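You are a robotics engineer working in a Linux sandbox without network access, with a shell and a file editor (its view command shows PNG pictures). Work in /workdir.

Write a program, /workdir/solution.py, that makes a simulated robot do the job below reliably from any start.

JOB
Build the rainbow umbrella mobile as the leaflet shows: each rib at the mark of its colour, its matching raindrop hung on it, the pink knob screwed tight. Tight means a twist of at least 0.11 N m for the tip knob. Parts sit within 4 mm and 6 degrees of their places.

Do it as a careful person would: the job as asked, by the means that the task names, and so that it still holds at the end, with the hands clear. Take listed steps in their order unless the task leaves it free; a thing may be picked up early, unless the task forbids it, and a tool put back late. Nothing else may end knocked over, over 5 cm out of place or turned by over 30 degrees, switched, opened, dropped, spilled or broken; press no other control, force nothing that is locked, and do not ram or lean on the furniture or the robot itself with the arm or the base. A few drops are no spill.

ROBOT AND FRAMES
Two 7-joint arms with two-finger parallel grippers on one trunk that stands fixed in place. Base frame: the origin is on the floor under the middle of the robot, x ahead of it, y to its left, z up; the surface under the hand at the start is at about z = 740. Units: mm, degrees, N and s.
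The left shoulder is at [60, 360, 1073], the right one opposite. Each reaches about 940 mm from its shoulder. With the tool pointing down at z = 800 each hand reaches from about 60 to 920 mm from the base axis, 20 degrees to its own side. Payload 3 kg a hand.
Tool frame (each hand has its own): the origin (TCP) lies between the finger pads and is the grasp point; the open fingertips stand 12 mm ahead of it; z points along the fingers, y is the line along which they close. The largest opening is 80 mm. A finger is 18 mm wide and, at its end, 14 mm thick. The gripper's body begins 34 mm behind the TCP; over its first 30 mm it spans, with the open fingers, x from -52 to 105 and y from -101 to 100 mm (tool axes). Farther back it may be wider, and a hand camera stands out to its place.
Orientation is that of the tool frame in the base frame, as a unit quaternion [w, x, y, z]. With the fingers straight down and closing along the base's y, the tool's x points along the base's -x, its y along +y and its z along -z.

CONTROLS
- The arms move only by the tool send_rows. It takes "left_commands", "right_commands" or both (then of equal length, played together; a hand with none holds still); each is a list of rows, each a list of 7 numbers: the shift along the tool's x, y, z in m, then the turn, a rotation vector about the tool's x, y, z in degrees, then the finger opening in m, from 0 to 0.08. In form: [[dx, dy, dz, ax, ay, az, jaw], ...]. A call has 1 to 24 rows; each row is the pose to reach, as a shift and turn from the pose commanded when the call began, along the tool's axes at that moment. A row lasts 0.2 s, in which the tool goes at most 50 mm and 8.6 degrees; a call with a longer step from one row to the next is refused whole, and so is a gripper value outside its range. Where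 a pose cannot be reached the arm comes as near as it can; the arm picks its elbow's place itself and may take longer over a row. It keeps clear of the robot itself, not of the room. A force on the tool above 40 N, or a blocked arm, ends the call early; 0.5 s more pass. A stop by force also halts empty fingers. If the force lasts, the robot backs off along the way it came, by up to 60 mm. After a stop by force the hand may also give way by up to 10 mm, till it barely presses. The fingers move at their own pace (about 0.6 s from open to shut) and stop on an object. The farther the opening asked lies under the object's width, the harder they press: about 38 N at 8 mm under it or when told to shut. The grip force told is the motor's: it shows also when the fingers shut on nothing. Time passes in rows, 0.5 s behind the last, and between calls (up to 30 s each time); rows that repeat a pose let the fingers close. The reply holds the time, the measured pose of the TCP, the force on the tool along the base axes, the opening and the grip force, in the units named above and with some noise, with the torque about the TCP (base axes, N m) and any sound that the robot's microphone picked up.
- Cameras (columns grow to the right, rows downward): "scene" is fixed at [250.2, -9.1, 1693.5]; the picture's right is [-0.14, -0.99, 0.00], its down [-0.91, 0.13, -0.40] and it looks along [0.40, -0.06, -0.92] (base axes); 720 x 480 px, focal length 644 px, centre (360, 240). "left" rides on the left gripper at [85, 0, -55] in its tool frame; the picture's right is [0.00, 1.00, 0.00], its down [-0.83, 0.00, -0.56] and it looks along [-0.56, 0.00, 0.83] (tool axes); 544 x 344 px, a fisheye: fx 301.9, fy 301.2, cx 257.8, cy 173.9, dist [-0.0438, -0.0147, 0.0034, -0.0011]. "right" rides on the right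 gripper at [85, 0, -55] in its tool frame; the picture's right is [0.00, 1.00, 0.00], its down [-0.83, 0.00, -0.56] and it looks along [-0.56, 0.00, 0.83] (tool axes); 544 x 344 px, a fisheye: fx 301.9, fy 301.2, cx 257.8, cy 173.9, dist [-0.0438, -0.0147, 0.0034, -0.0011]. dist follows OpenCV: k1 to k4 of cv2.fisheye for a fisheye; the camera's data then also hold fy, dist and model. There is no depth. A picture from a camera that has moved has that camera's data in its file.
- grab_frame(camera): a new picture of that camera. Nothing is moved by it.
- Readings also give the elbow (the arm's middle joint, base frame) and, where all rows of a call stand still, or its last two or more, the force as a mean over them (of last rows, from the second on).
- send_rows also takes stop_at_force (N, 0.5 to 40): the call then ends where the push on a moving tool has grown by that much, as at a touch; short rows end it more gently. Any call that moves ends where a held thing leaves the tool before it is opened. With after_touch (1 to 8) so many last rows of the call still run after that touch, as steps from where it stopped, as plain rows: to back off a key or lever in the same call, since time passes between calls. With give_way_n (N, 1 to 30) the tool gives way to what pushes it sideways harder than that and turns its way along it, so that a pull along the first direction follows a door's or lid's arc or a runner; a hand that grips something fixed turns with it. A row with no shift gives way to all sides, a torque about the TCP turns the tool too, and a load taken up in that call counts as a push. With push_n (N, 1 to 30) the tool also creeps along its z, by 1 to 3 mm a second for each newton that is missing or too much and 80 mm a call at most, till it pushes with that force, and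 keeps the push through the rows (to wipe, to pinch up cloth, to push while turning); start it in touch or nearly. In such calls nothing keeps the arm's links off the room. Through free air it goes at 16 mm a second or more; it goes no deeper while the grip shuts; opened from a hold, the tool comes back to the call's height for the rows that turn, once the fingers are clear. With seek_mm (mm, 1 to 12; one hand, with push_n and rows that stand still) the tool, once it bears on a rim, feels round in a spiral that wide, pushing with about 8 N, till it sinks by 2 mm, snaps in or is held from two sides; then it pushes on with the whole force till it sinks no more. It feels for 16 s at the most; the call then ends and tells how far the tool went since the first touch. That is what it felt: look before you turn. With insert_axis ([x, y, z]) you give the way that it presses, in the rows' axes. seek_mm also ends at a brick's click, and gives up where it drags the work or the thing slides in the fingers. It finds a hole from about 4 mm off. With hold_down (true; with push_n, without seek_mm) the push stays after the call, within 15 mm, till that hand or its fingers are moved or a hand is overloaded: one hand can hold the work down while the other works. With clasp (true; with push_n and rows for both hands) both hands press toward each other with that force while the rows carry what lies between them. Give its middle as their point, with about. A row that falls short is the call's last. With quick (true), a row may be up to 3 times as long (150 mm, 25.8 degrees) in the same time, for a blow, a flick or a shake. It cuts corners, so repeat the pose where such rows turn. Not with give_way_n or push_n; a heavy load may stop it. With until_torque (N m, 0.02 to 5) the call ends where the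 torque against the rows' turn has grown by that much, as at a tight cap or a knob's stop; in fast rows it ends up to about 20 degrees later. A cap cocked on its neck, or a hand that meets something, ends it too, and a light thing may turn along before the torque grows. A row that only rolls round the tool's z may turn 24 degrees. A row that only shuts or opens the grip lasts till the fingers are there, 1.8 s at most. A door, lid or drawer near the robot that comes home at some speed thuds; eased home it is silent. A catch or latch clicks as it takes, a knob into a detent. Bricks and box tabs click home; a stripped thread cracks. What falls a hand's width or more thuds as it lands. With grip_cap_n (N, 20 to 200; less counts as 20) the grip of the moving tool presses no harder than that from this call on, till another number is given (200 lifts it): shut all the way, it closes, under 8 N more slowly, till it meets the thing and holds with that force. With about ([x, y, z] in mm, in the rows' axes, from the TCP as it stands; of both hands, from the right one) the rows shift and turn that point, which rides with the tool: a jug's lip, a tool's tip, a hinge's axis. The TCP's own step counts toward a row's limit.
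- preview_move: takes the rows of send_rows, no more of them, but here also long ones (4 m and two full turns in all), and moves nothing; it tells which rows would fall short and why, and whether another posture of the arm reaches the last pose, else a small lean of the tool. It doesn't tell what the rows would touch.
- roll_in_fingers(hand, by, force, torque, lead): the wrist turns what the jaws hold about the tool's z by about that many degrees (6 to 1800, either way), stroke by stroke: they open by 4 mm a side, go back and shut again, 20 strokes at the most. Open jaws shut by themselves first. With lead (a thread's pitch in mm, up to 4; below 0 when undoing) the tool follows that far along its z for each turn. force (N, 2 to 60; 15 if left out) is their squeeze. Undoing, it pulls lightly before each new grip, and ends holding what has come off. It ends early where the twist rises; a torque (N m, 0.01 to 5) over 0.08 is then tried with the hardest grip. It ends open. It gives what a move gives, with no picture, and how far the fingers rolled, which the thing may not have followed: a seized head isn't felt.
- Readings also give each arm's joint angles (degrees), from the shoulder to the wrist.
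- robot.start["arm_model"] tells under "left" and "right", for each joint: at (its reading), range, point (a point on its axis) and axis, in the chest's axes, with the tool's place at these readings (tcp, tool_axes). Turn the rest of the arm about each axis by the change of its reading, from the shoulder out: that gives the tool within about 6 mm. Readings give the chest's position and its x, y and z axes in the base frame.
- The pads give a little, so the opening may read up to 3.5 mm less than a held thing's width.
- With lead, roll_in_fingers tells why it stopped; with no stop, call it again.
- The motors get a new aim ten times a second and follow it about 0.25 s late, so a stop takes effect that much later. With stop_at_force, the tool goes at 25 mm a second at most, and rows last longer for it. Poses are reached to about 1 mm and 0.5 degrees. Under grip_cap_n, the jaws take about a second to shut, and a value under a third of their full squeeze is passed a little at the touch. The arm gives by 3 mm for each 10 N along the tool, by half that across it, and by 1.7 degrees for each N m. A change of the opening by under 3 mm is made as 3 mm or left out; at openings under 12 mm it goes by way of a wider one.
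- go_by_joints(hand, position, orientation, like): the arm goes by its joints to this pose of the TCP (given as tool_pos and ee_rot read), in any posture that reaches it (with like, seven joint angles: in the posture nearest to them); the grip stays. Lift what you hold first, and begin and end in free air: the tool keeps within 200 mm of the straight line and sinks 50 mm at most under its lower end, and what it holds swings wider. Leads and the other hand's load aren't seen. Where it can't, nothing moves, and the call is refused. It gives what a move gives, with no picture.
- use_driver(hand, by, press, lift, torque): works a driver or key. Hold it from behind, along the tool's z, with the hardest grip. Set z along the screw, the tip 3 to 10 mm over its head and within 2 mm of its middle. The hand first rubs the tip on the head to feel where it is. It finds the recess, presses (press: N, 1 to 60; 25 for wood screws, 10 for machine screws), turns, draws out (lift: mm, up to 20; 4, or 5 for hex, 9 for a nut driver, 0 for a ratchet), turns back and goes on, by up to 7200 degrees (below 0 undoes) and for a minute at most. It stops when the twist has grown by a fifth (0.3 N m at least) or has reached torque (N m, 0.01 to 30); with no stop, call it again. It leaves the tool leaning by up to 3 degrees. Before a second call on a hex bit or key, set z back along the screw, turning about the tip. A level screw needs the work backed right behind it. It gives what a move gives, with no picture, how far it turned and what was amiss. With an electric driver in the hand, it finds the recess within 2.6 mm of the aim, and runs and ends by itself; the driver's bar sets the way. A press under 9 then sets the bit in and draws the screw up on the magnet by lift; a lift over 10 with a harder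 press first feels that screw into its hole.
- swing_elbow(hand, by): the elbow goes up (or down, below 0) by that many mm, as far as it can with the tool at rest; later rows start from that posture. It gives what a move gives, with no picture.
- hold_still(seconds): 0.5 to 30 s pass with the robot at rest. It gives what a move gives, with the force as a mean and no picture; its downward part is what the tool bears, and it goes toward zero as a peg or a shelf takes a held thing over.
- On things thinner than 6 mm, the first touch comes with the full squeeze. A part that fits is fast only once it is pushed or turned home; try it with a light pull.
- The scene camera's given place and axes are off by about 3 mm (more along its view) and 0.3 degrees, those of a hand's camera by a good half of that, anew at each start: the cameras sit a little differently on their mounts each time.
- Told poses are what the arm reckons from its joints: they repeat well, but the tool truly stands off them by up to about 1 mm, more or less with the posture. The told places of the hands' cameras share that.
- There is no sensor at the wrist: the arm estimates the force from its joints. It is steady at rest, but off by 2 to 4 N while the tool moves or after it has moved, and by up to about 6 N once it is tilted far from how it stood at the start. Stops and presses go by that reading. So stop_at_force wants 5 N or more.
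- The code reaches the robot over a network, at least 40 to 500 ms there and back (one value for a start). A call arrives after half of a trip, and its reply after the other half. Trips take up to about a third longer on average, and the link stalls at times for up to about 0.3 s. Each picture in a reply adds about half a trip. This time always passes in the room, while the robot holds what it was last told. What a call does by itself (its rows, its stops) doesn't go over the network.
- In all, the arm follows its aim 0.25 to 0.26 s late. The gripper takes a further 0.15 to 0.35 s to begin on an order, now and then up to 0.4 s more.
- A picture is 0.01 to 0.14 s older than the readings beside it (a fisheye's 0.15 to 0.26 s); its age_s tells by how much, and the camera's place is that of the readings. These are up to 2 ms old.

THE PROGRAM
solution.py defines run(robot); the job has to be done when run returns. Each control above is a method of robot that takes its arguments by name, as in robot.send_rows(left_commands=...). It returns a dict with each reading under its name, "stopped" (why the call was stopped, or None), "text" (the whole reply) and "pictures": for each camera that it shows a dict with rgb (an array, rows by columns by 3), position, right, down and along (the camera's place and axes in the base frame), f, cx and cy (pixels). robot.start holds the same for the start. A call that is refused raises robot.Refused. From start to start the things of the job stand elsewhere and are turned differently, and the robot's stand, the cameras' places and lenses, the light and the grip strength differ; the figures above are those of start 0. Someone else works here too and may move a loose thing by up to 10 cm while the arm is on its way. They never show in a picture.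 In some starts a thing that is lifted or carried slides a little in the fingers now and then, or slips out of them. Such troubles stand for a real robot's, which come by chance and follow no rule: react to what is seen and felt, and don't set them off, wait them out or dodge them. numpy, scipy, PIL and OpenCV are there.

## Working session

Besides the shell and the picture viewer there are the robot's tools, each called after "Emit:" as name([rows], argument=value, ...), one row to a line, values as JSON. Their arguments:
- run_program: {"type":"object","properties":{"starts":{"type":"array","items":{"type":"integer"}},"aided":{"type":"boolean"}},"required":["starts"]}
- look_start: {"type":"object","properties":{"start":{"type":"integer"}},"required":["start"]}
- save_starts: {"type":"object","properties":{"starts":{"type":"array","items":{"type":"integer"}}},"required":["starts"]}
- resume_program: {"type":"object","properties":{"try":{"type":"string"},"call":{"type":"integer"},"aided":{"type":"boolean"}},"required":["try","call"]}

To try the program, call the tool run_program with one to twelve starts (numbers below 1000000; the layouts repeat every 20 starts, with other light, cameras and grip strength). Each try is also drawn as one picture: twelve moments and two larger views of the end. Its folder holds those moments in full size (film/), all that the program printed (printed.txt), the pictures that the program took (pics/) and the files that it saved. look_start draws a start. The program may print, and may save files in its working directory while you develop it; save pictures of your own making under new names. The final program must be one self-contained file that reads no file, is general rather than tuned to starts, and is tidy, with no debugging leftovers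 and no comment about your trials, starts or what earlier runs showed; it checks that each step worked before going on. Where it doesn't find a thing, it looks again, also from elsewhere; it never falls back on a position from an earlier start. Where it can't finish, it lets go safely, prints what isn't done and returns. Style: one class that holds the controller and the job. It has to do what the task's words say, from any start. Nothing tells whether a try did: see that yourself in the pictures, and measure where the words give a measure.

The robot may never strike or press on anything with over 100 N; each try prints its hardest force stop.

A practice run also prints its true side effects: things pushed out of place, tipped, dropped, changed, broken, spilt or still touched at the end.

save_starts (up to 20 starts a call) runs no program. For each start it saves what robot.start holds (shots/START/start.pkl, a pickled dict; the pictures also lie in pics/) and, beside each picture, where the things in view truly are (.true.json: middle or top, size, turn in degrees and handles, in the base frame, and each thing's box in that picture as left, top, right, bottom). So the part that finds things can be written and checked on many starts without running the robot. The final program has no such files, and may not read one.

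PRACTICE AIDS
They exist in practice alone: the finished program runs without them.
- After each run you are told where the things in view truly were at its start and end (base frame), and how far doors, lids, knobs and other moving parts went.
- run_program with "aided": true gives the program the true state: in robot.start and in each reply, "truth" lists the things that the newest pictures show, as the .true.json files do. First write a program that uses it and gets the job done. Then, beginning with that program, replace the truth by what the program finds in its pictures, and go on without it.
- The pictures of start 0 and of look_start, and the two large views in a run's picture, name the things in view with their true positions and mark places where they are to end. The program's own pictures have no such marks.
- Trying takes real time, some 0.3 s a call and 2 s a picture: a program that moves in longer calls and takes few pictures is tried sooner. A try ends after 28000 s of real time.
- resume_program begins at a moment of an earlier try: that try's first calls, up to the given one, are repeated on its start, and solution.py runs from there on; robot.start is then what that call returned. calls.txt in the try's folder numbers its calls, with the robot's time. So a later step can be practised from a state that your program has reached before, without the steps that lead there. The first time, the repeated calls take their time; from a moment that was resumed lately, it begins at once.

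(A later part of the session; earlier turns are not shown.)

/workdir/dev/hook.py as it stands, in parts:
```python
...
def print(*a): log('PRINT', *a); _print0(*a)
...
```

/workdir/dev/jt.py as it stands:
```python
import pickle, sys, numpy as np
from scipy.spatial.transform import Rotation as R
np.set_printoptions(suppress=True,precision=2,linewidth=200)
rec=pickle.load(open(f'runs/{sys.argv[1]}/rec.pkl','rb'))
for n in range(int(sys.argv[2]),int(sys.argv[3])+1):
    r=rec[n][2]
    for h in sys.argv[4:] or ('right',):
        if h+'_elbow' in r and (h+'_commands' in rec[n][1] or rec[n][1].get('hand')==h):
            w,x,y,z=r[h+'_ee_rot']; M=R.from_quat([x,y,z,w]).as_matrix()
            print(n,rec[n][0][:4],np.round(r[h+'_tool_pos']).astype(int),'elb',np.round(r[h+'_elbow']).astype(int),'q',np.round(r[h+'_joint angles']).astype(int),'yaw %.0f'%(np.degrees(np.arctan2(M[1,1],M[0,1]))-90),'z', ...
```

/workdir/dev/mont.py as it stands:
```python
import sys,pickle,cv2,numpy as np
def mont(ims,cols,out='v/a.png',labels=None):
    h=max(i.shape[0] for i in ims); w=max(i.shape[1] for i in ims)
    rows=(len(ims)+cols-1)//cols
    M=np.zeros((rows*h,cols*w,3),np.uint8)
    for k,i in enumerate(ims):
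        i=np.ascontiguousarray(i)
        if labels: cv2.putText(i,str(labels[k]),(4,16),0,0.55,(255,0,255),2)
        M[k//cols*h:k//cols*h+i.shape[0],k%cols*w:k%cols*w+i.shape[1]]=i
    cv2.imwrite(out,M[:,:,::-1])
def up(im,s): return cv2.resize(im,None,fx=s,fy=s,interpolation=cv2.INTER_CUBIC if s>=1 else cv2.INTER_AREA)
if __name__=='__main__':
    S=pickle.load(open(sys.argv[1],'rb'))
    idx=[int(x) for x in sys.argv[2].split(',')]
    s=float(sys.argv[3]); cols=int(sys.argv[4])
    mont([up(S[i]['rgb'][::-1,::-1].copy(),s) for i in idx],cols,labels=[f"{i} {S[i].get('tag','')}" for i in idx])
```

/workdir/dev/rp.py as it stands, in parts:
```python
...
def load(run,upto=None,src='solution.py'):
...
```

```bash
cd /workdir && sed -n 795,830p runs/061_start744/log.txt | cut -c1-260; python3 dev/jt.py 061_start744 480 496 right; python3 - <<'E'
import pickle,numpy as np
rec=pickle.load(open('runs/061_start744/rec.pkl','rb'))
np.set_printoptions(suppress=True,precision=4,linewidth=200)
for k in (490,491):
    print(k,rec[k][0],{a:(np.array(b) if 'commands' in a else b) for a,b in rec[k][1].items()})
    print('\n'.join(l for l in rec[k][2].get('text').split('\n') if not l.startswith(('left','chest'))))
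E
```

```text
   fit241 stand None x13 v1 d [ 0.32 -0.79  0.5  -0.13 -0.03  0.51] share 0.80 n 847 at [545.9 -86.4 828.5  70.6  -0.   -0.1]
   fit242 stand None x1 v1 d [-0.36  0.07 -0.02  0.   -0.   -0.29] share 1.00 n 34 at [545.7 -86.7 828.5  70.3  -0.   -0.1]
   far end [0.58 0.   0.32]
   fit243 rib 3 x1 v1 d [-0.69 -0.38 -0.   -0.04 -0.01  0.15] share 0.93 n 127 at [ 531.  -100.7  828.5 -135.3    1.6    0.1]
#485 send r 9  p [ 449.6 -181.7  861.2] F [ 0.6 -0.8 -0.7] M -0.15 w 3.8 t 1177.2 
#486 picture right
   fit244 rib 3 x1 v1 d [-0.73 -0.95 -0.04 -0.06 -0.04  0.18] share 0.78 n 114 at [ 530.6 -100.3  828.4 -135.2    1.5    0. ]
   far end [ 0.17 -0.    0.09]
   far end [ 0.17 -0.    0.09]
#487 send r 4 {'stop_at_force': 8.0} p [ 452.4 -177.2  861.3] F [-0.2 -0.6 -1.2] M -0.23 w 3.8 t 1179.3 
#488 send r 21 {'stop_at_force': 7.0} p [ 465.5 -163.3  864.7] F [ 1.3 -2.2 -0.3] M -0.2 w 3.8 t 1184.3 
#489 picture right
   fit245 rib 3 x1 v1 d [-0.17 -0.33 -0.45 -0.09 -0.04 -0.15] share 0.94 n 121 at [ 530.5  -99.9  828.  -135.4    1.5   -0. ]
   fit246 rib 3 x1 v1 d [ 2.81 -0.34 -0.46 -0.08 -0.03 -0.16] share 0.94 n 121 at [ 530.5  -99.9  828.  -135.4    1.5   -0. ]
   fit247 rib 3 x1 v1 d [ 5.79 -0.35 -0.47 -0.08 -0.02 -0.17] share 0.93 n 120 at [ 530.5  -99.9  828.  -135.4    1.5   -0. ]
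   fit248 rib 3 x1 v1 d [ 5.73 -0.2   0.07  0.05  0.02 -0.04] share 0.43 n 46 at [ 532.8  -97.8  828.6 -135.3    1.6    0.1]
   fit249 rib 3 x1 v1 d [ 6.19 -0.2   0.09  0.05  0.03  0.  ] share 0.34 n 36 at [ 534.6  -96.1  828.7 -135.2    1.6    0.1]
#490 send r 8 {'stop_at_force': 7.0} p [ 466.1 -162.1  856.4] F [ 1.4 -1.3  1.8] M -0.17 w 3.8 t 1187.2 
#491 send r 2  p [ 465.7 -162.6  856.1] F [ 1.8 -1.3 -1.2] M -0.15 w 11.9 t 1188.6 STOP stopped in row 1 (right hand): the force on the tool passed its limit at 40 N (the reading
#492 send r 5  p [ 454.3 -175.3  892.3] F [-0.2 -0.1 -0.7] M -0.23 w 21.8 t 1190.5 
#493 picture right
   fit250 raindrop 3 x1 v1 d [-0.04 -2.27 -0.33  0.51 -1.96  1.67] share 0.95 n 96 at [ 471.5 -158.1  823.3  -43.7   -2.     0.5]
ASKEW green raindrop 2.6 [ 2.28 -0.04 -0.27]
===== hang_raindrop teal raindrop
#494 send r 4  p [ 454.  -174.6  959.7] F [-0.4 -0.9 -1.1] M -0.28 w 21.8 t 1192.6 
#495 send r 9  p [ 582.4 -271.9  960.7] F [-0.8 -1.5 -1.1] M -0.3 w 17.9 t 1195.2 
#496 send r 5  p [ 582.3 -271.8  871.6] F [-0.3 -0.7 -0.7] M -0.35 w 17.9 t 1196.9 
#497 picture right
   fit251 raindrop 4 x3 v1 d [ 0.18 -0.01  0.01  0.01 -0.02 -0.06] share 0.97 n 239 at [ 582.1 -272.5  786.7  -90.    -0.2    0.1]
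   fit252 raindrop 4 x1 v1 d [-0.08  0.    0.01  0.05 -0.11  0.05] share 0.99 n 86 at [ 582.1 -272.4  786.7  -90.    -0.3    0.1]
#498 send r 12 {'stop_at_force': 8.0} p [ 582.  -272.4  821.8] F [-0.7 -0.4 -0.4] M -0.12 w 17.9 t 1200.6 
#499 send r 2  p [ 582.  -272.4  821.8] F [-0.5 -0.4 -0.4] M -0.1 w 3.8 t 1202.0 
#500 send r 4  p [ 582.  -272.6  847. ] F [-1.4 -1.7 -1.8] M -0.36 w 3.8 t 1203.6 
#501 send r 7  p [ 582.  -271.6 1024.7] F [ 0.  -0.7  0.7] M -0.23 w 3.8 t 1205.8 
#502 send r 13  p [ 559.5 -219.9 1025.3] F [-1.  -1.4  1.1] M -0.34 w 3.8 t 1209.2 
#503 picture right
480 send [ 518 -272  822] elb [ 217 -319 1357] q [ 18  15  -6 144   4  21 -82] yaw -270 z [ 0. -0. -1.]
481 send [ 518 -272  847] elb [ 197 -325 1367] q [ 18  11  -7 144   3  25 -81] yaw -270 z [ 0. -0. -1.]
482 send [ 518 -272 1025] elb [  83 -363 1399] q [ 18 -11  -7 138  -2  53 -78] yaw -270 z [ 0. -0. -1.]
483 send [ 448 -180 1026] elb [  44 -382 1398] q [  32  -19   -7  147   -2   50 -108] yaw -226 z [ 0.03  0.04 -1.  ]
485 send [ 450 -182  861] elb [ 150 -306 1382] q [  28    4    3  157   48    4 -151] yaw -225 z [ 0.2   0.2  -0.96]
487 send [ 452 -177  861] elb [ 152 -305 1381] q [  29    5    3  156   47    5 -150] yaw -225 z [ 0.2   0.2  -0.96]
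488 send [ 466 -163  865] elb [ 158 -302 1379] q [  30    6    1  154   41    6 -144] yaw -225 z [ 0.2   0.2  -0.96]
490 send [ 466 -162  856] elb [ 178 -295 1371] q [  19   10   16  146   94    2 -194] yaw -225 z [ 0.29  0.3  -0.91]
491 send [ 466 -163  856] elb [ 178 -295 1371] q [  19   10   16  146   94    2 -194] yaw -225 z [ 0.29  0.3  -0.91]
492 send [ 454 -175  892] elb [ 126 -328 1391] q [  25   -2    0  155   10   18 -118] yaw -226 z [ 0.11  0.12 -0.99]
494 send [ 454 -175  960] elb [  71 -354 1399] q [  24  -12    0  154    7   30 -115] yaw -226 z [ 0.11  0.12 -0.99]
495 send [ 582 -272  961] elb [ 169 -339 1380] q [ 14   5  -5 130   0  45 -81] yaw -270 z [ 0.   -0.01 -1.  ]
496 send [ 582 -272  872] elb [ 220 -327 1356] q [ 13  15  -4 132   2  33 -82] yaw 90 z [ 0.  0. -1.]
490 send_rows {'right_commands': array([[-0.    ,  0.0002,  0.0007,  0.6698,  0.0117,  0.0135,  0.    ],
       [-0.0001,  0.0005,  0.0022,  2.0094,  0.0345,  0.0404,  0.    ],
       [-0.0001,  0.0009,  0.0036,  3.3491,  0.0567,  0.0673,  0.    ],
       [-0.0001,  0.0013,  0.005 ,  4.6887,  0.0783,  0.0941,  0.    ],
       [-0.0002,  0.0016,  0.0065,  6.0284,  0.0993,  0.121 ,  0.    ],
       [-0.0002,  0.002 ,  0.0079,  7.3681,  0.1196,  0.1478,  0.    ],
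       [-0.0002,  0.0021,  0.0087,  8.0379,  0.1295,  0.1612,  0.    ],
       [-0.0002,  0.0021,  0.0087,  8.0379,  0.1295,  0.1612,  0.    ]]), 'stop_at_force': 7.0}
clock: 1187.2
right_tool_pos: [466.1, -162.1, 856.4]
right_ee_rot: [-0.197, 0.902, -0.376, 0.08]
right_ft_force: [1.4, -1.3, 1.8]
right_moment: [0.26, -0.11, -0.17]
right_grip_width: 3.8
right_grip_force: 42.2
right_joint angles: [19.3, 10.0, 15.9, 146.4, 94.0, 1.8, -193.9]
right_elbow: [178.0, -295.1, 1371.0]
right joints allow a turn about the tool's z of: [310.0, -10.0]
491 send_rows {'right_commands': array([[0.   , 0.   , 0.   , 0.   , 0.   , 0.   , 0.012],
       [0.   , 0.   , 0.   , 0.   , 0.   , 0.   , 0.012]])}
clock: 1188.6
right_tool_pos: [465.7, -162.6, 856.1]
right_ee_rot: [-0.198, 0.902, -0.376, 0.079]
right_ft_force: [1.8, -1.3, -1.2]
right_mean force: [0.83, -1.8, 2.44]
right_moment: [0.25, -0.03, -0.15]
right_grip_width: 11.9
right_grip_force: 0.1
right_joint angles: [19.3, 9.9, 15.9, 146.4, 94.2, 1.8, -194.2]
right_elbow: [178.0, -295.1, 1371.0]
right joints allow a turn about the tool's z of: [310.0, -10.0]
stops so far: 1, the hardest at 40 N
stopped in row 1 (right hand): the force on the tool passed its limit at 40 N (the readings are from after the stop); the commanded pose is now the measured one
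```

```bash
cd /workdir && grep -H "passed its limit" runs/0[3-6]*/log.txt | cut -c1-200 | head -30; ls runs/0[3-6]*/log.txt | wc -l; python3 - <<'E'
import pickle,glob,numpy as np
# postures at let-go
rows=[]
for run in sorted(glob.glob('runs/059*')+glob.glob('runs/061*')):
    try: rec=pickle.load(open(run+'/rec.pkl','rb'))
    except Exception: continue
    for k,r in enumerate(rec):
        c=r[1].get('right_commands') if isinstance(r[1],dict) else None
        if r[0]=='send_rows' and c and len(c)==2 and abs(c[0][6]-0.012)<1e-6:
            q=r[2]['right_joint angles']
            if abs(q[5])<12: print(run[5:],k,np.round(q).astype(int),r[2].get('right_mean force'),r[2]['stopped'] and 'STOP')
E
```

```text
runs/033_start507/log.txt:#454 send r 2  p [491.5 -49.2 858.2] F [ 1.2 -0.5 -0.9] M 0.0 w 11.9 t 926.9 STOP stopped in row 2 (right hand): the force on the tool passed its limit at 40 N (the reading
runs/034_start618/log.txt:#303 send r 2  p [460.8 -96.5 857.3] F [-0.6 -1.5  0.8] M 0.05 w 11.9 t 787.1 STOP stopped in row 1 (right hand): the force on the tool passed its limit at 40 N (the reading
runs/040_start619/log.txt:#37 send r 9 {'push_n': 6.0} p [ 541.9 -163.4  756.1] F [ 0.7 -0.7  3.9] M -0.06 w 0.0 t 869.0 STOP stopped in row 5 (right hand): the force on the tool passed its limit at 4
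runs/040_start619/log.txt:#55 send r 9 {'push_n': 6.0} p [ 544.8 -162.1  756. ] F [1.9 0.2 1.6] M 0.09 w 6.5 t 917.3 STOP stopped in row 5 (right hand): the force on the tool passed its limit at 40 N 
runs/040_start619/log.txt:#72 send r 9 {'push_n': 6.0} p [ 540.9 -164.7  756.1] F [ 1.4 -1.   2.3] M 0.13 w 0.0 t 960.6 STOP stopped in row 4 (right hand): the force on the tool passed its limit at 40
runs/043_start605/log.txt:#294 send r 2  p [ 485.  -122.5  858.3] F [-0.3  0.4  0.9] M 0.13 w 11.8 t 758.5 STOP stopped in row 1 (right hand): the force on the tool passed its limit at 40 N (the readi
runs/043_start609/log.txt:#238 go_b r 0 {'hand': 'right', 'position': [558.3, -33.6, 959.5], 'orientation': [0.001, -0.305, 0.952, 0.001], 'like': [33.19768522797754, 70.7, 0.0, 109.9, 71.7, 84.4, -42
runs/053_start706/log.txt:#525 send l 14 {'stop_at_force': 10.0} p [523.2  -1.2 925.5] F [-0.6 -0.4 -0.4] M 0.04 w 27.8 t 1135.5 STOP stopped in row 5 (left hand): the force on the tool passed its lim
runs/055_start700/log.txt:#76 send r 6  p [ 542.9 -377.6  904.2] F [-1.8 -0.1  5.2] M -0.07 w 38.8 t 666.9 STOP stopped in row 4 (right hand): the force on the tool passed its limit at 40 N (the readi
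runs/055_start700/log.txt:#80 send r 6  p [ 543.1 -378.2  904.3] F [-0.9  0.8  4. ] M -0.01 w 38.4 t 675.1 STOP stopped in row 4 (right hand): the force on the tool passed its limit at 40 N (the readi
runs/055_start700/log.txt:#84 send r 6  p [ 547.2 -379.2  904.5] F [-0.2  0.   6.1] M -0.05 w 38.4 t 682.8 STOP stopped in row 4 (right hand): the force on the tool passed its limit at 48 N (the readi
runs/055_start700/log.txt:#89 send r 6  p [ 543.3 -378.8  903.4] F [-0.6  0.7  4.5] M -0.01 w 35.0 t 691.9 STOP stopped in row 4 (right hand): the force on the tool passed its limit at 40 N (the readi
runs/055_start700/log.txt:#93 send r 6  p [ 544.1 -378.2  904.1] F [2.3 0.  2.8] M -0.07 w 38.1 t 699.4 STOP stopped in row 4 (right hand): the force on the tool passed its limit at 40 N (the reading
runs/055_start700/log.txt:#97 send r 6  p [ 543.3 -378.1  903.9] F [-0.3 -0.1  4.8] M 0.01 w 39.1 t 707.0 STOP stopped in row 4 (right hand): the force on the tool passed its limit at 40 N (the readin
runs/061_start744/log.txt:#491 send r 2  p [ 465.7 -162.6  856.1] F [ 1.8 -1.3 -1.2] M -0.15 w 11.9 t 1188.6 STOP stopped in row 1 (right hand): the force on the tool passed its limit at 40 N (the rea
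88
059_start711 327 [ 61  14 -26 144 -63   9   6] [0.76, 0.93, 2.55] None
059_start711 348 [  -5   15   39  145   66    0 -178] [-0.23, 1.62, 4.35] None
059_start715 385 [ 51  12 -17 144 -72   9  10] [-0.76, -0.44, 3.85] None
059_start715 406 [  15   12   19  144   71    6 -184] [-0.04, -1.02, 1.07] None
059_start717 338 [ 45  12 -18 144 -66  12  10] [1.7, 0.23, 1.27] None
059_start717 360 [  -9   13   34  146   74    1 -184] [0.27, -0.4, 1.78] None
059_start718 284 [ 58  14 -25 144 -68   6   6] [-0.45, -2.35, 3.28] None
059_start718 306 [  -2   14   34  145   63    3 -179] [-1.48, -2.64, 3.96] None
059_start723 359 [ 63  14 -36 146 -68  -4 -10] [0.68, 0.66, 0.88] None
059_start724 326 [  32    6   -9  149 -123   -1   34] [0.7, 0.9, 1.72] None
059_start727 285 [ 58  15 -34 151 -36  -9 -45] [0.09, 0.44, 0.37] None
059_start729 301 [ 60  15 -33 152 -38 -11 -48] [-0.93, 0.4, 0.25] None
059_start732 312 [ 46  15 -22 142 -73   1   0] [1.32, -2.13, 0.55] None
059_start732 333 [   2   15   21  141   60   11 -186] [1.39, -2.81, 2.1] None
061_start744 491 [  19   10   16  146   94    2 -194] [0.83, -1.8, 2.44] STOP
061_start784 338 [ 56  11 -37 153 -67 -10 -27] [-1.23, -0.91, -1.29] None
```

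```bash
cd /workdir && python3 dev/rp.py pics 061_start744 486,489,493 3 1
```

```text
(no output)
```

View /workdir/v/a.png

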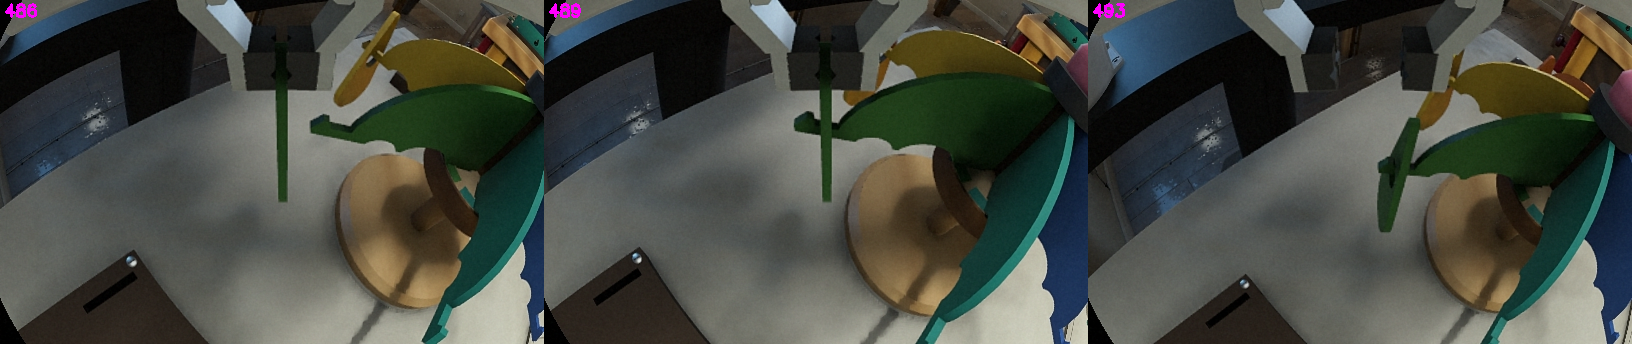

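```bash
cd /workdir && for x in "033_start507 454" "034_start618 303" "043_start605 294"; do set -- $x; ls runs/$1/rec.pkl && python3 dev/jt.py $1 $(($2-1)) $2 right; done; grep -h "passed its limit" runs/033_start507/calls.txt runs/061_start744/calls.txt | cut -c1-300; sed -n 1,3p runs/061_start744/calls.txt
```

```text
runs/033_start507/rec.pkl
453 send [492 -50 858] elb [ 195 -262 1354] q [ 37  16  -1 136 -34  21  -6] yaw 73 z [ 0.27 -0.07 -0.96]
454 send [492 -49 858] elb [ 195 -262 1354] q [ 37  16  -1 136 -35  21  -6] yaw 73 z [ 0.27 -0.07 -0.96]
runs/034_start618/rec.pkl
302 send [461 -96 857] elb [ 177 -287 1369] q [ 29  10   6 151   8   2 -98] yaw -236 z [ 0.22  0.18 -0.96]
303 send [461 -96 857] elb [ 176 -287 1369] q [ 29  10   6 151   8   2 -98] yaw -236 z [ 0.22  0.18 -0.96]
runs/043_start605/rec.pkl
293 send [ 485 -122  858] elb [ 185 -294 1368] q [  21   11   11  147   34    8 -145] yaw -216 z [ 0.16  0.24 -0.96]
294 send [ 485 -122  858] elb [ 184 -295 1368] q [  21   11   11  147   34    8 -145] yaw -216 z [ 0.16  0.24 -0.96]
1 1.9 s send_rows
2 3.9 s send_rows
3 5.9 s send_rows
```

```bash
cd /workdir && python3 - <<'E'
import pickle,glob,numpy as np
for run,k in (('033_start507',454),('034_start618',303),('043_start605',294),('061_start744',491)):
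    rec=pickle.load(open(f'runs/{run}/rec.pkl','rb'))
    for j in (k-1,k,k+1):
        r=rec[j][2]; print(run,j,r['clock'],r['right_grip_force'],r['right_grip_width'],r['right_ft_force'],r.get('right_mean force'),r['right_joint angles'],[l for l in r['text'].split('\n') if 'sound' in l or 'heard' in l])
E
```

```text
033_start507 453 925.9 25.6 4.0 [-1.3, 0.4, 2.3] None [36.8, 16.1, -1.4, 135.7, -34.5, 21.3, -6.4] []
033_start507 454 926.9 0.1 11.9 [1.2, -0.5, -0.9] [-1.52, 0.4, 3.06] [36.9, 16.1, -1.4, 135.8, -34.6, 21.3, -6.2] []
033_start507 455 928.4 0.1 21.8 [0.1, 0.9, -0.8] None [36.4, 9.8, 0.9, 137.6, -30.6, 25.7, -9.3] []
034_start618 302 785.8 20.5 4.0 [0.1, -1.1, 1.1] None [28.8, 10.3, 5.5, 151.1, 7.9, 2.4, -97.5] []
034_start618 303 787.1 0.0 11.9 [-0.6, -1.5, 0.8] [-0.89, -1.58, 1.71] [28.7, 10.2, 5.5, 151.2, 7.9, 2.4, -97.6] []
034_start618 304 788.9 0.1 22.0 [0.0, -1.5, -0.1] None [28.3, 1.9, 5.8, 153.7, 7.8, 8.2, -97.2] []
043_start605 293 757.2 27.9 3.8 [0.4, 1.6, 1.2] None [21.4, 11.0, 10.8, 147.2, 33.9, 8.2, -144.9] []
043_start605 294 758.5 0.2 11.8 [-0.3, 0.4, 0.9] [-0.59, 0.87, 2.43] [21.3, 10.9, 10.9, 147.3, 34.0, 8.2, -145.1] []
043_start605 295 760.4 0.1 21.8 [0.6, -0.2, -1.2] None [21.8, 3.1, 8.8, 150.0, 28.9, 13.5, -140.6] []
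061_start744 490 1187.2 42.2 3.8 [1.4, -1.3, 1.8] None [19.3, 10.0, 15.9, 146.4, 94.0, 1.8, -193.9] []
061_start744 491 1188.6 0.1 11.9 [1.8, -1.3, -1.2] [0.83, -1.8, 2.44] [19.3, 9.9, 15.9, 146.4, 94.2, 1.8, -194.2] []
061_start744 492 1190.5 0.1 21.8 [-0.2, -0.1, -0.7] None [25.3, -1.7, 0.3, 155.3, 10.5, 17.9, -118.5] []
```

```bash
cd /workdir && cat src/2_vision.py; cat src/*.py > /tmp/final.py; python3 -m pyflakes /tmp/final.py 2>&1 | head; python3 - <<'E'
import ast,re
s=open('/tmp/final.py').read(); t=ast.parse(s)
names=set()
for n in ast.walk(t):
    if isinstance(n,(ast.FunctionDef,ast.ClassDef)): names.add(n.name)
for n in t.body:
    if isinstance(n,ast.Assign):
        for x in ast.walk(n):
            if isinstance(x,ast.Name) and isinstance(x.ctx,ast.Store): names.add(x.id)
print([n for n in names if len(re.findall(r'\b'+n+r'\b',s))<2])
E
```

```text
# ------------------------------------------------------------------ pictures
# A view is a white-balanced picture with its lens and the poses of its camera and its hand.
# A thing is a dict with a shape, a pose and a tone (a colour's index, PINK or DARK).

CAMERA = shift(85.0, 0.0, -54.65) @ turn(y=-34.25) @ turn(z=90.0)      # in the tool frame


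def thing(form, pose, tone=None):
    return {"shape": form, "pose": pose, "tone": tone}


def project(view, points):
    """Pixel places of points in a fisheye picture."""
    x, y, z = np.moveaxis(carry(inv(view["pose"]), points), -1, 0)
    radius = np.maximum(np.hypot(x, y), 1e-9)
    angle = np.minimum(np.arctan2(radius, z), 1.3)
    scale = angle * np.polyval([*view["dist"][::-1], 1.0], angle ** 2) / radius
    return np.stack([x * scale, y * scale], -1) * view["focal"] + view["centre"]


def in_picture(view, pixels, border=4):
    size = np.array(view["rgb"].shape[1::-1])
    return ((pixels > border) & (pixels < size - 1 - border)).all(-1) \
        & (norm(pixels - view["centre"], axis=-1) < 292)


def sample(image, pixels, how=cv2.INTER_LINEAR):
    return cv2.remap(image, pixels.astype(np.float32), None, how, borderMode=cv2.BORDER_REPLICATE)


def hidden(points, eye, things):
    """Which points lie behind the solids of these things, seen from `eye`."""
    behind = np.zeros(len(points), bool)
    for item in things:
        for pose, low, high, cells in item["shape"]["solids"]:
            back = inv(item["pose"] @ pose)
            start, end = carry(back, points), carry(back, eye)
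            if np.all((end > low) & (end < high)):
                continue
            ray = end - start + 1e-9
            a, b = (low - start) / ray, (high - start) / ray
            enter = np.maximum(np.minimum(a, b).max(1), 0.0)
            leave = np.minimum(np.maximum(a, b).min(1), 1.0)
            hit = np.flatnonzero((enter < leave) & ~behind)
            if cells is not None and len(hit):
                parts = np.linspace(enter[hit], leave[hit], 14, axis=1)[..., None]
                inside = start[hit, None] + parts * ray[hit, None]
                index = np.round((inside - low) * 4).astype(int)
                hit = hit[cells[index[..., 2], index[..., 0]].any(1)]
            behind[hit] = True
    return behind


def hue_and_saturation(rgb):
    hsv = cv2.cvtColor(np.clip(rgb, 1.0, None).astype(np.float32), cv2.COLOR_RGB2HSV)
    return hsv[..., 0], hsv[..., 1]


def likeness(rgb, tone):
    """From 0 to 1: how well colours match the hue of a tone."""
    hue, saturation = hue_and_saturation(rgb)
    width = np.array([16.0, 11.0, 13.0, 35.0, 25.0, 22.0, 28.0, 22.0])[tone]
    return np.exp(-(wrap(hue - HUES[tone]) / width) ** 2) * np.clip((saturation - 0.12) / 0.25, 0, 1)


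def white_balance(rgb):
    """The colour of the bright, nearly grey and unclipped part of a picture."""
    pixels = cv2.GaussianBlur(rgb.astype(np.float32), (0, 0), 1.0).reshape(-1, 3)
    pixels = pixels[(pixels.max(1) < 250) & (pixels.min(1) > 0.65 * pixels.max(1))]
    pixels = pixels[pixels.min(1) >= np.percentile(pixels.min(1), 60)]
    return np.median(pixels / pixels.mean(1, keepdims=True), 0)


# ------------------------------------------------------------------ fitting outlines

def match_edges(view, item, reach, others):
    """Looks for a thing's outline within `reach` pixels of where its pose puts it.

    Gives the outline's visible points, the pixels by which each moves across the edge for a mm,
    the distance to the edge found and that edge's weight (0 where there is none).
    """
    form, pose, eye = item["shape"], item["pose"], spot(view["pose"])
    edges = form["edges"] @ pose[:3, :3].T
    edges[:, 0] += spot(pose)
    sight = eye - edges[:, 0]
    keep = (edges[:, 2] * sight).sum(1) * (edges[:, 3] * sight).sum(1) < 0
    keep &= in_picture(view, project(view, edges[:, 0]))
    keep[keep] = ~hidden(edges[keep, 0] + 0.35 * unit(edges[keep, 4]), eye, [item, *others])
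    points, tones = edges[keep, 0], np.broadcast_to(form.get("tones", item["tone"]), len(keep))[keep]
    if not len(points):
        return points, points, np.zeros(0), np.zeros(0)
    pixels = project(view, points)
    slope = np.stack([project(view, points + 0.1 * axis) - pixels for axis in np.eye(3)], 2) * 10
    ahead = unit(np.einsum("nij,nj->ni", slope, edges[keep, 1]))
    across = ahead[:, ::-1] * [1, -1]
    across *= np.sign(np.einsum("ni,nij,nj->n", across, slope, edges[keep, 4]))[:, None]

    steps = np.arange(-reach - 2.0, reach + 2.01, 0.5)
    line = pixels[:, None] + steps[:, None] * across[:, None]
    profile = np.mean([sample(view["rgb"], line + k * ahead[:, None], cv2.INTER_CUBIC)
                       for k in (-0.8, 0.0, 0.8)], 0)
    strength = norm(profile[:, 4:-1] - profile[:, 1:-4], axis=2)
    strength = (strength[:, 1:] + strength[:, :-1]) / 2
    inner, outer = profile[:, :-6], profile[:, 6:]
    dark, tint = (tones == DARK)[:, None], np.minimum(tones, PINK)[:, None]
    darker = (outer.sum(2) - inner.sum(2)) / np.maximum(outer.sum(2), 30.0)
    fitting = np.where(dark, np.clip(2.5 * darker, 0, 1),
                       np.clip(likeness(inner, tint) - 0.8 * likeness(outer, tint), 0, 1))[:, 1:-1]
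    before, here, after = strength[:, :-2], strength[:, 1:-1], strength[:, 2:]
    steps = steps[4:-4]
    score = np.sqrt(here) * fitting * ((here >= before) & (here > after) & (here > 7) & (fitting > 0.15))
    best = (score * (1 - 0.5 * (steps / reach) ** 2)).argmax(1)
    at = np.arange(len(best)), best
    bend = np.minimum(before[at] - 2 * here[at] + after[at], -1e-6)
    offset = steps[best] + np.clip(0.25 * (before[at] - after[at]) / bend, -0.25, 0.25)
    return points, np.einsum("ni,nij->nj", across, slope), offset, np.minimum(score[at] / 3.5, 1.0)


def fit(views, items, slack, others=(), reaches=(6, 4, 2.5, 2), frame=None):
    """Moves things as one body till their outlines lie on the edges in the views.

    `slack` tells how far off the six coordinates of `frame` (else of the first thing) may be.
    Gives the motion in the base frame, the share of the outline found and the points found.
    """
    frame = items[0]["pose"] if frame is None else frame
    stiffness = np.diag(1.0 / np.square(slack))
    step, motion, share, found = np.zeros(6), np.eye(4), 0.0, 0
    for reach in reaches:
        moved = [{**item, "pose": motion @ item["pose"]} for item in items]
        matches = [match_edges(view, item, reach,
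                               [*view["hands"], *others, *(m for m in moved if m is not item)])
                   for view in views for item in moved]
        points, slopes, offsets, weights = (np.concatenate(part) for part in zip(*matches))
        if np.count_nonzero(weights) < 8:
            return motion, 0.0, 0
        now = motion @ frame
        rows = np.hstack([slopes @ now[:3, :3],
                          np.radians(np.cross(points - spot(now), slopes) @ now[:3, :3])])
        change = np.zeros(6)
        for scale in np.geomspace(reach, max(0.5, reach / 4), 8):
            weight = weights / (1 + ((offsets - rows @ change) / scale) ** 2) ** 2
            change = np.linalg.solve(rows.T @ (rows * weight[:, None]) + stiffness,
                                     rows.T @ (weight * offsets) - stiffness @ step)
        step = untwist(twist(step) @ twist(change))
        motion = frame @ twist(step) @ inv(frame)
        found = np.count_nonzero((weights > 0) & (abs(offsets - rows @ change) < 1.0))
        share = found / len(points)
    return motion, share, found


def far_end_shift(view, item):
    """The shift that puts the far end of a held flat part where the hand's camera sees it, if it does."""
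    points, slopes, offsets, weights = match_edges(view, item, 9, [])
    across = abs(unit(slopes) @ view["tool"][:3, 1]) < 0.5
    rows = project(view, points)[:, 1]
    end = across & (rows < rows[across].min(initial=1000.0) + 1.5) & (weights > 0.2)
    if np.count_nonzero(end) < 3:
        return None
    return np.median(slopes[end] * (offsets[end] / norm(slopes[end], axis=1) ** 2)[:, None], 0)


# ------------------------------------------------------------------ searching the table

CELL = 2.0
GRID = np.stack(np.meshgrid(np.arange(280, 960, CELL), np.arange(-660, 420, CELL), indexing="ij"), -1)


def plan(view, height):
    """The picture laid out on a level plane, and where it shows that plane."""
    points = np.dstack([GRID, np.full(GRID.shape[:2], height)])
    pixels, sparse = project(view, points), points[2::4, 2::4]
    behind = hidden(sparse.reshape(-1, 3), spot(view["pose"]), view["hands"]).reshape(sparse.shape[:2])
    behind = cv2.resize(cv2.dilate(behind.astype(np.uint8), np.ones((3, 3))), GRID.shape[1::-1])
    return sample(view["rgb"], pixels), in_picture(view, pixels) & (behind == 0)


def paleness(views, height):
    """Near 0 where some view shows bare table, well below it on dark or coloured things."""
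    layers = []
    for view in views:
        rgb, seen = plan(view, height)
        level = np.log(np.maximum(rgb.min(2), 12.0))
        layers.append(np.where(seen, level - np.percentile(level[seen], 75), np.nan))
    return np.array(layers)


def stencil(mask):
    return (mask / mask.sum()).astype(np.float32)


def offsets_within(radius):
    return np.mgrid[-radius:radius + 1:CELL, -radius:radius + 1:CELL]


def smooth(image, kernel):
    return cv2.filter2D(image.astype(np.float32), -1, kernel.astype(np.float32))


def peaks(score, count, area=True, apart=30):
    """The cells with the highest scores, some way apart."""
    score, cells = np.where(area, score, -np.inf), []
    for _ in range(count):
        cells.append(np.unravel_index(score.argmax(), score.shape))
        score[norm(GRID - GRID[cells[-1]], axis=2) < apart] = -np.inf
    return cells


def rack_guesses(views, form):
    """Dark oblongs of a rack's size with pale table on all four sides."""
    pale = np.nan_to_num(np.fmax.reduce(paleness(views, TABLE + RACK_HEIGHT)), nan=-0.6)
    half, (x, y), scores = form["solids"][0][2], offsets_within(150), []
    yaws = np.arange(-18, 19, 3)
    for yaw in np.radians(yaws):
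        u, v = x * np.cos(yaw) + y * np.sin(yaw), y * np.cos(yaw) - x * np.sin(yaw)
        sides = []
        for a, b, length, width in ((u, v, half[0], half[1]), (v, u, half[1], half[0])):
            for sign in (-1, 1):
                band = (abs(b) < width) & (abs(sign * a - length) < 12)
                sides.append(smooth(pale, stencil(band & (sign * a > length))
                                    - stencil(band & (sign * a < length))))
        scores.append(np.mean(sides, 0) + np.min(sides, 0))
    return [shift(*GRID[cell], TABLE + RACK_HEIGHT) @ turn(z=yaws[np.argmax(scores, 0)[cell]])
            for cell in peaks(np.max(scores, 0), 3)]


def tone_maps(views, height):
    """For each tone, how well the views agree that there is something of it at this height."""
    total, count = 0.0, 0
    for view in views:
        rgb, seen = plan(view, height)
        total, count = total + seen * likeness(rgb, np.arange(8)[:, None, None]), count + seen
    return (total / np.maximum(count, min(2, len(views)))).astype(np.float32)


def pattern_guesses(probes, height, area):
    """Level poses that bring each probe (a map, x, y) onto a high value of its map."""
    best, yaws = np.full(GRID.shape[:2], -np.inf), np.zeros(GRID.shape[:2])
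    for yaw in range(0, 360, 5):
        score = sum(np.roll(layer, -np.int32(np.round(carry(turn(z=yaw), (x, y, 0))[:2] / CELL)), (0, 1))
                    for layer, x, y in probes)
        yaws[score > best] = yaw
        best = np.maximum(best, score)
    return [shift(*GRID[cell], height) @ turn(z=yaws[cell]) for cell in peaks(best, 4, area, 12)]


def stand_guesses(views, area, ribs):
    """Poses at which the hub's marks and the mounted ribs show their colours."""
    probes = []
    for height, radii in ((0, (100, 108)), (20, (50, 84)), (44, (20, 54))):
        maps = [cv2.GaussianBlur(layer, (0, 0), 1.0) for layer in tone_maps(views, HUB_TOP + height)]
        places = [(k, radius, 0) for k in ribs for radius in radii]
        places += [(k, 33, side) for k in range(7) for side in (-14, 14) if height == 0]
        probes += [(maps[k], *carry(turn(z=k * SECTOR + side), (radius, 0, 0))[:2])
                   for k, radius, side in places]
    return pattern_guesses(probes, HUB_TOP, area)


def ring_guesses(views, area):
    """Dark grey discs with pale table all round."""
    x, y = offsets_within(34)
    radius, angle = np.hypot(x, y), np.degrees(np.arctan2(y, x))
    pale = np.nan_to_num(np.fmax.reduce(paleness(views, TABLE + RING_HEIGHT / 2)), nan=-0.6)
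    round_it = [smooth(pale, stencil((abs(radius - 27) < 5) & (abs(wrap(angle - a)) < 30)))
                for a in range(0, 360, 60)]
    score = np.sort(round_it, 0)[1] - smooth(pale, stencil(abs(radius - 11) < 5))
    return [shift(*GRID[cell], TABLE) for cell in peaks(score, 8, area)]


def knob_guesses(views, area):
    """Pink blobs."""
    radius = np.hypot(*offsets_within(30))
    score = smooth(tone_maps(views, TABLE + 12)[PINK], stencil(radius < 11) - stencil(abs(radius - 25) < 4))
    return [shift(*GRID[cell], TABLE) for cell in peaks(score, 4, area)]


def toppled_guesses(guesses):
    """The knob at the same places, lying on its side or its head."""
    return [guess @ shift(z=13.0) @ turn(z=angle) @ turn(y=tilt) @ inv(KNOB_MIDDLE)
            for guess in guesses for angle in range(0, 360, 60) for tilt in (100, 150)]


def face_tones(views, item, others):
    """How well the visible face of a flat part matches each of the seven colours."""
    outline = item["shape"]["skin"] * [1, 0, 1]
    middle = outline.mean(0) + [0, 0, 12]
    points, votes = carry(item["pose"], middle + 0.75 * (outline - middle)), []
    for view in views:
        pixels = project(view, points)
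        seen = in_picture(view, pixels) & ~hidden(points, spot(view["pose"]), [*view["hands"], *others])
        if seen.any():
            votes.append(likeness(sample(view["rgb"], pixels[None, seen]), np.arange(7)[:, None]))
    return np.hstack(votes).mean(1) if votes else np.zeros(7)


def tumbled_guesses(views, item, twins, area):
    """Poses, turned any way, in which a flat part covers the patches of its colour that aren't its twins'."""
    patches = []
    for view in views:
        strong = np.clip((hue_and_saturation(view["rgb"])[1] - 0.3) / 0.2, 0, 1)
        patch = 1.6 * np.minimum(1.5 * strong * likeness(view["rgb"], item["tone"]), 1.0) - 0.6
        for twin in twins:
            pixels = project(view, carry(twin["pose"], twin["shape"]["skin"]))
            hull = cv2.convexHull(np.int32(pixels))
            cv2.polylines(cv2.fillConvexPoly(patch, hull, 0.0), [hull], True, 0.0, 7)
        patches.append({**view, "rgb": patch.astype(np.float32)})
    _, low, _, cells = item["shape"]["solids"][0]
    z, x = np.nonzero(cells[10::20, 10::20])
    face = np.stack([low[0] + 2.5 + 5 * x, 0 * x, low[2] + 2.5 + 5 * z], 1)
    face = face[::len(face) // 120 + 1]
    middle = face.mean(0)

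    def cover(turns, places, blur):
        points = np.einsum("nij,kj->nki", turns.as_matrix(), face - middle) + places[:, None]
        score = -0.05 * len(views) * np.maximum(TABLE - points[..., 2].min(1), 0.0)
        for view in patches:
            pixels = project(view, points)
            values = sample(cv2.GaussianBlur(view["rgb"], (0, 0), blur), pixels) * in_picture(view, pixels)
            score += values.mean(1) * (0.1 + abs((turns.apply([0, 1, 0]) * unit(spot(view["pose"]) - places)).sum(1)))
        return score

    heights = TABLE + np.array([2.0, 20.0, 45.0, 80.0])
    blobs = [sum(cv2.GaussianBlur(np.maximum(values, 0) * seen, (0, 0), 5.0)
                 for values, seen in (plan(view, height) for view in patches)) for height in heights]
    chance, guesses = np.random.default_rng(0), []
    for cell in peaks(np.max(blobs, 0), 2, area, 50):
        start = np.r_[GRID[cell], heights[np.argmax(blobs, 0)[cell]]]
        turns = Rotation.from_quat(chance.normal(size=(2400, 4)))
        places = start + chance.normal(size=(2400, 3)) * 9.0
        for size, groups in zip(np.geomspace(12.0, 1.0, 10), (60, 60, 40, 30, 20, 15, 10, 8, 6, 4)):
            score = cover(turns, places, 0.5 + size / 4)
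            kept = []
            for k in np.argsort(-score)[:600]:
                if len(kept) < groups and (not kept or (turns[kept] * turns[k].inv()).magnitude().min() > 0.4):
                    kept.append(k)
            parents = np.repeat(kept, 900 // len(kept))
            noise = chance.normal(size=(len(parents), 6)) * size * (np.diff(parents, prepend=-1) == 0)[:, None]
            winners = turns[kept], places[kept]
            turns = Rotation.from_rotvec(noise[:, :3], degrees=True) * turns[parents]
            places = places[parents] + 0.5 * noise[:, 3:]
        guesses += [shift(*place) @ turn(*rotation.as_rotvec(degrees=True)) @ shift(*-middle)
                    for rotation, place in zip(*winners)]
    return guesses
python3.13: No module named pyflakes
[]
```

```bash
cd /workdir && rm -rf dev/src_v5 && cp -r src dev/src_v5 && cat src/*.py > solution.py && python3 -c "
import ast;ast.parse(open('solution.py').read())" && md5sum solution.py && wc -l solution.py && grep -n "open(\|pickle\|truth\|_FITS" solution.py
```

```text
e0221ada00550e19c15fee78a093ad9a  solution.py
1810 solution.py
```

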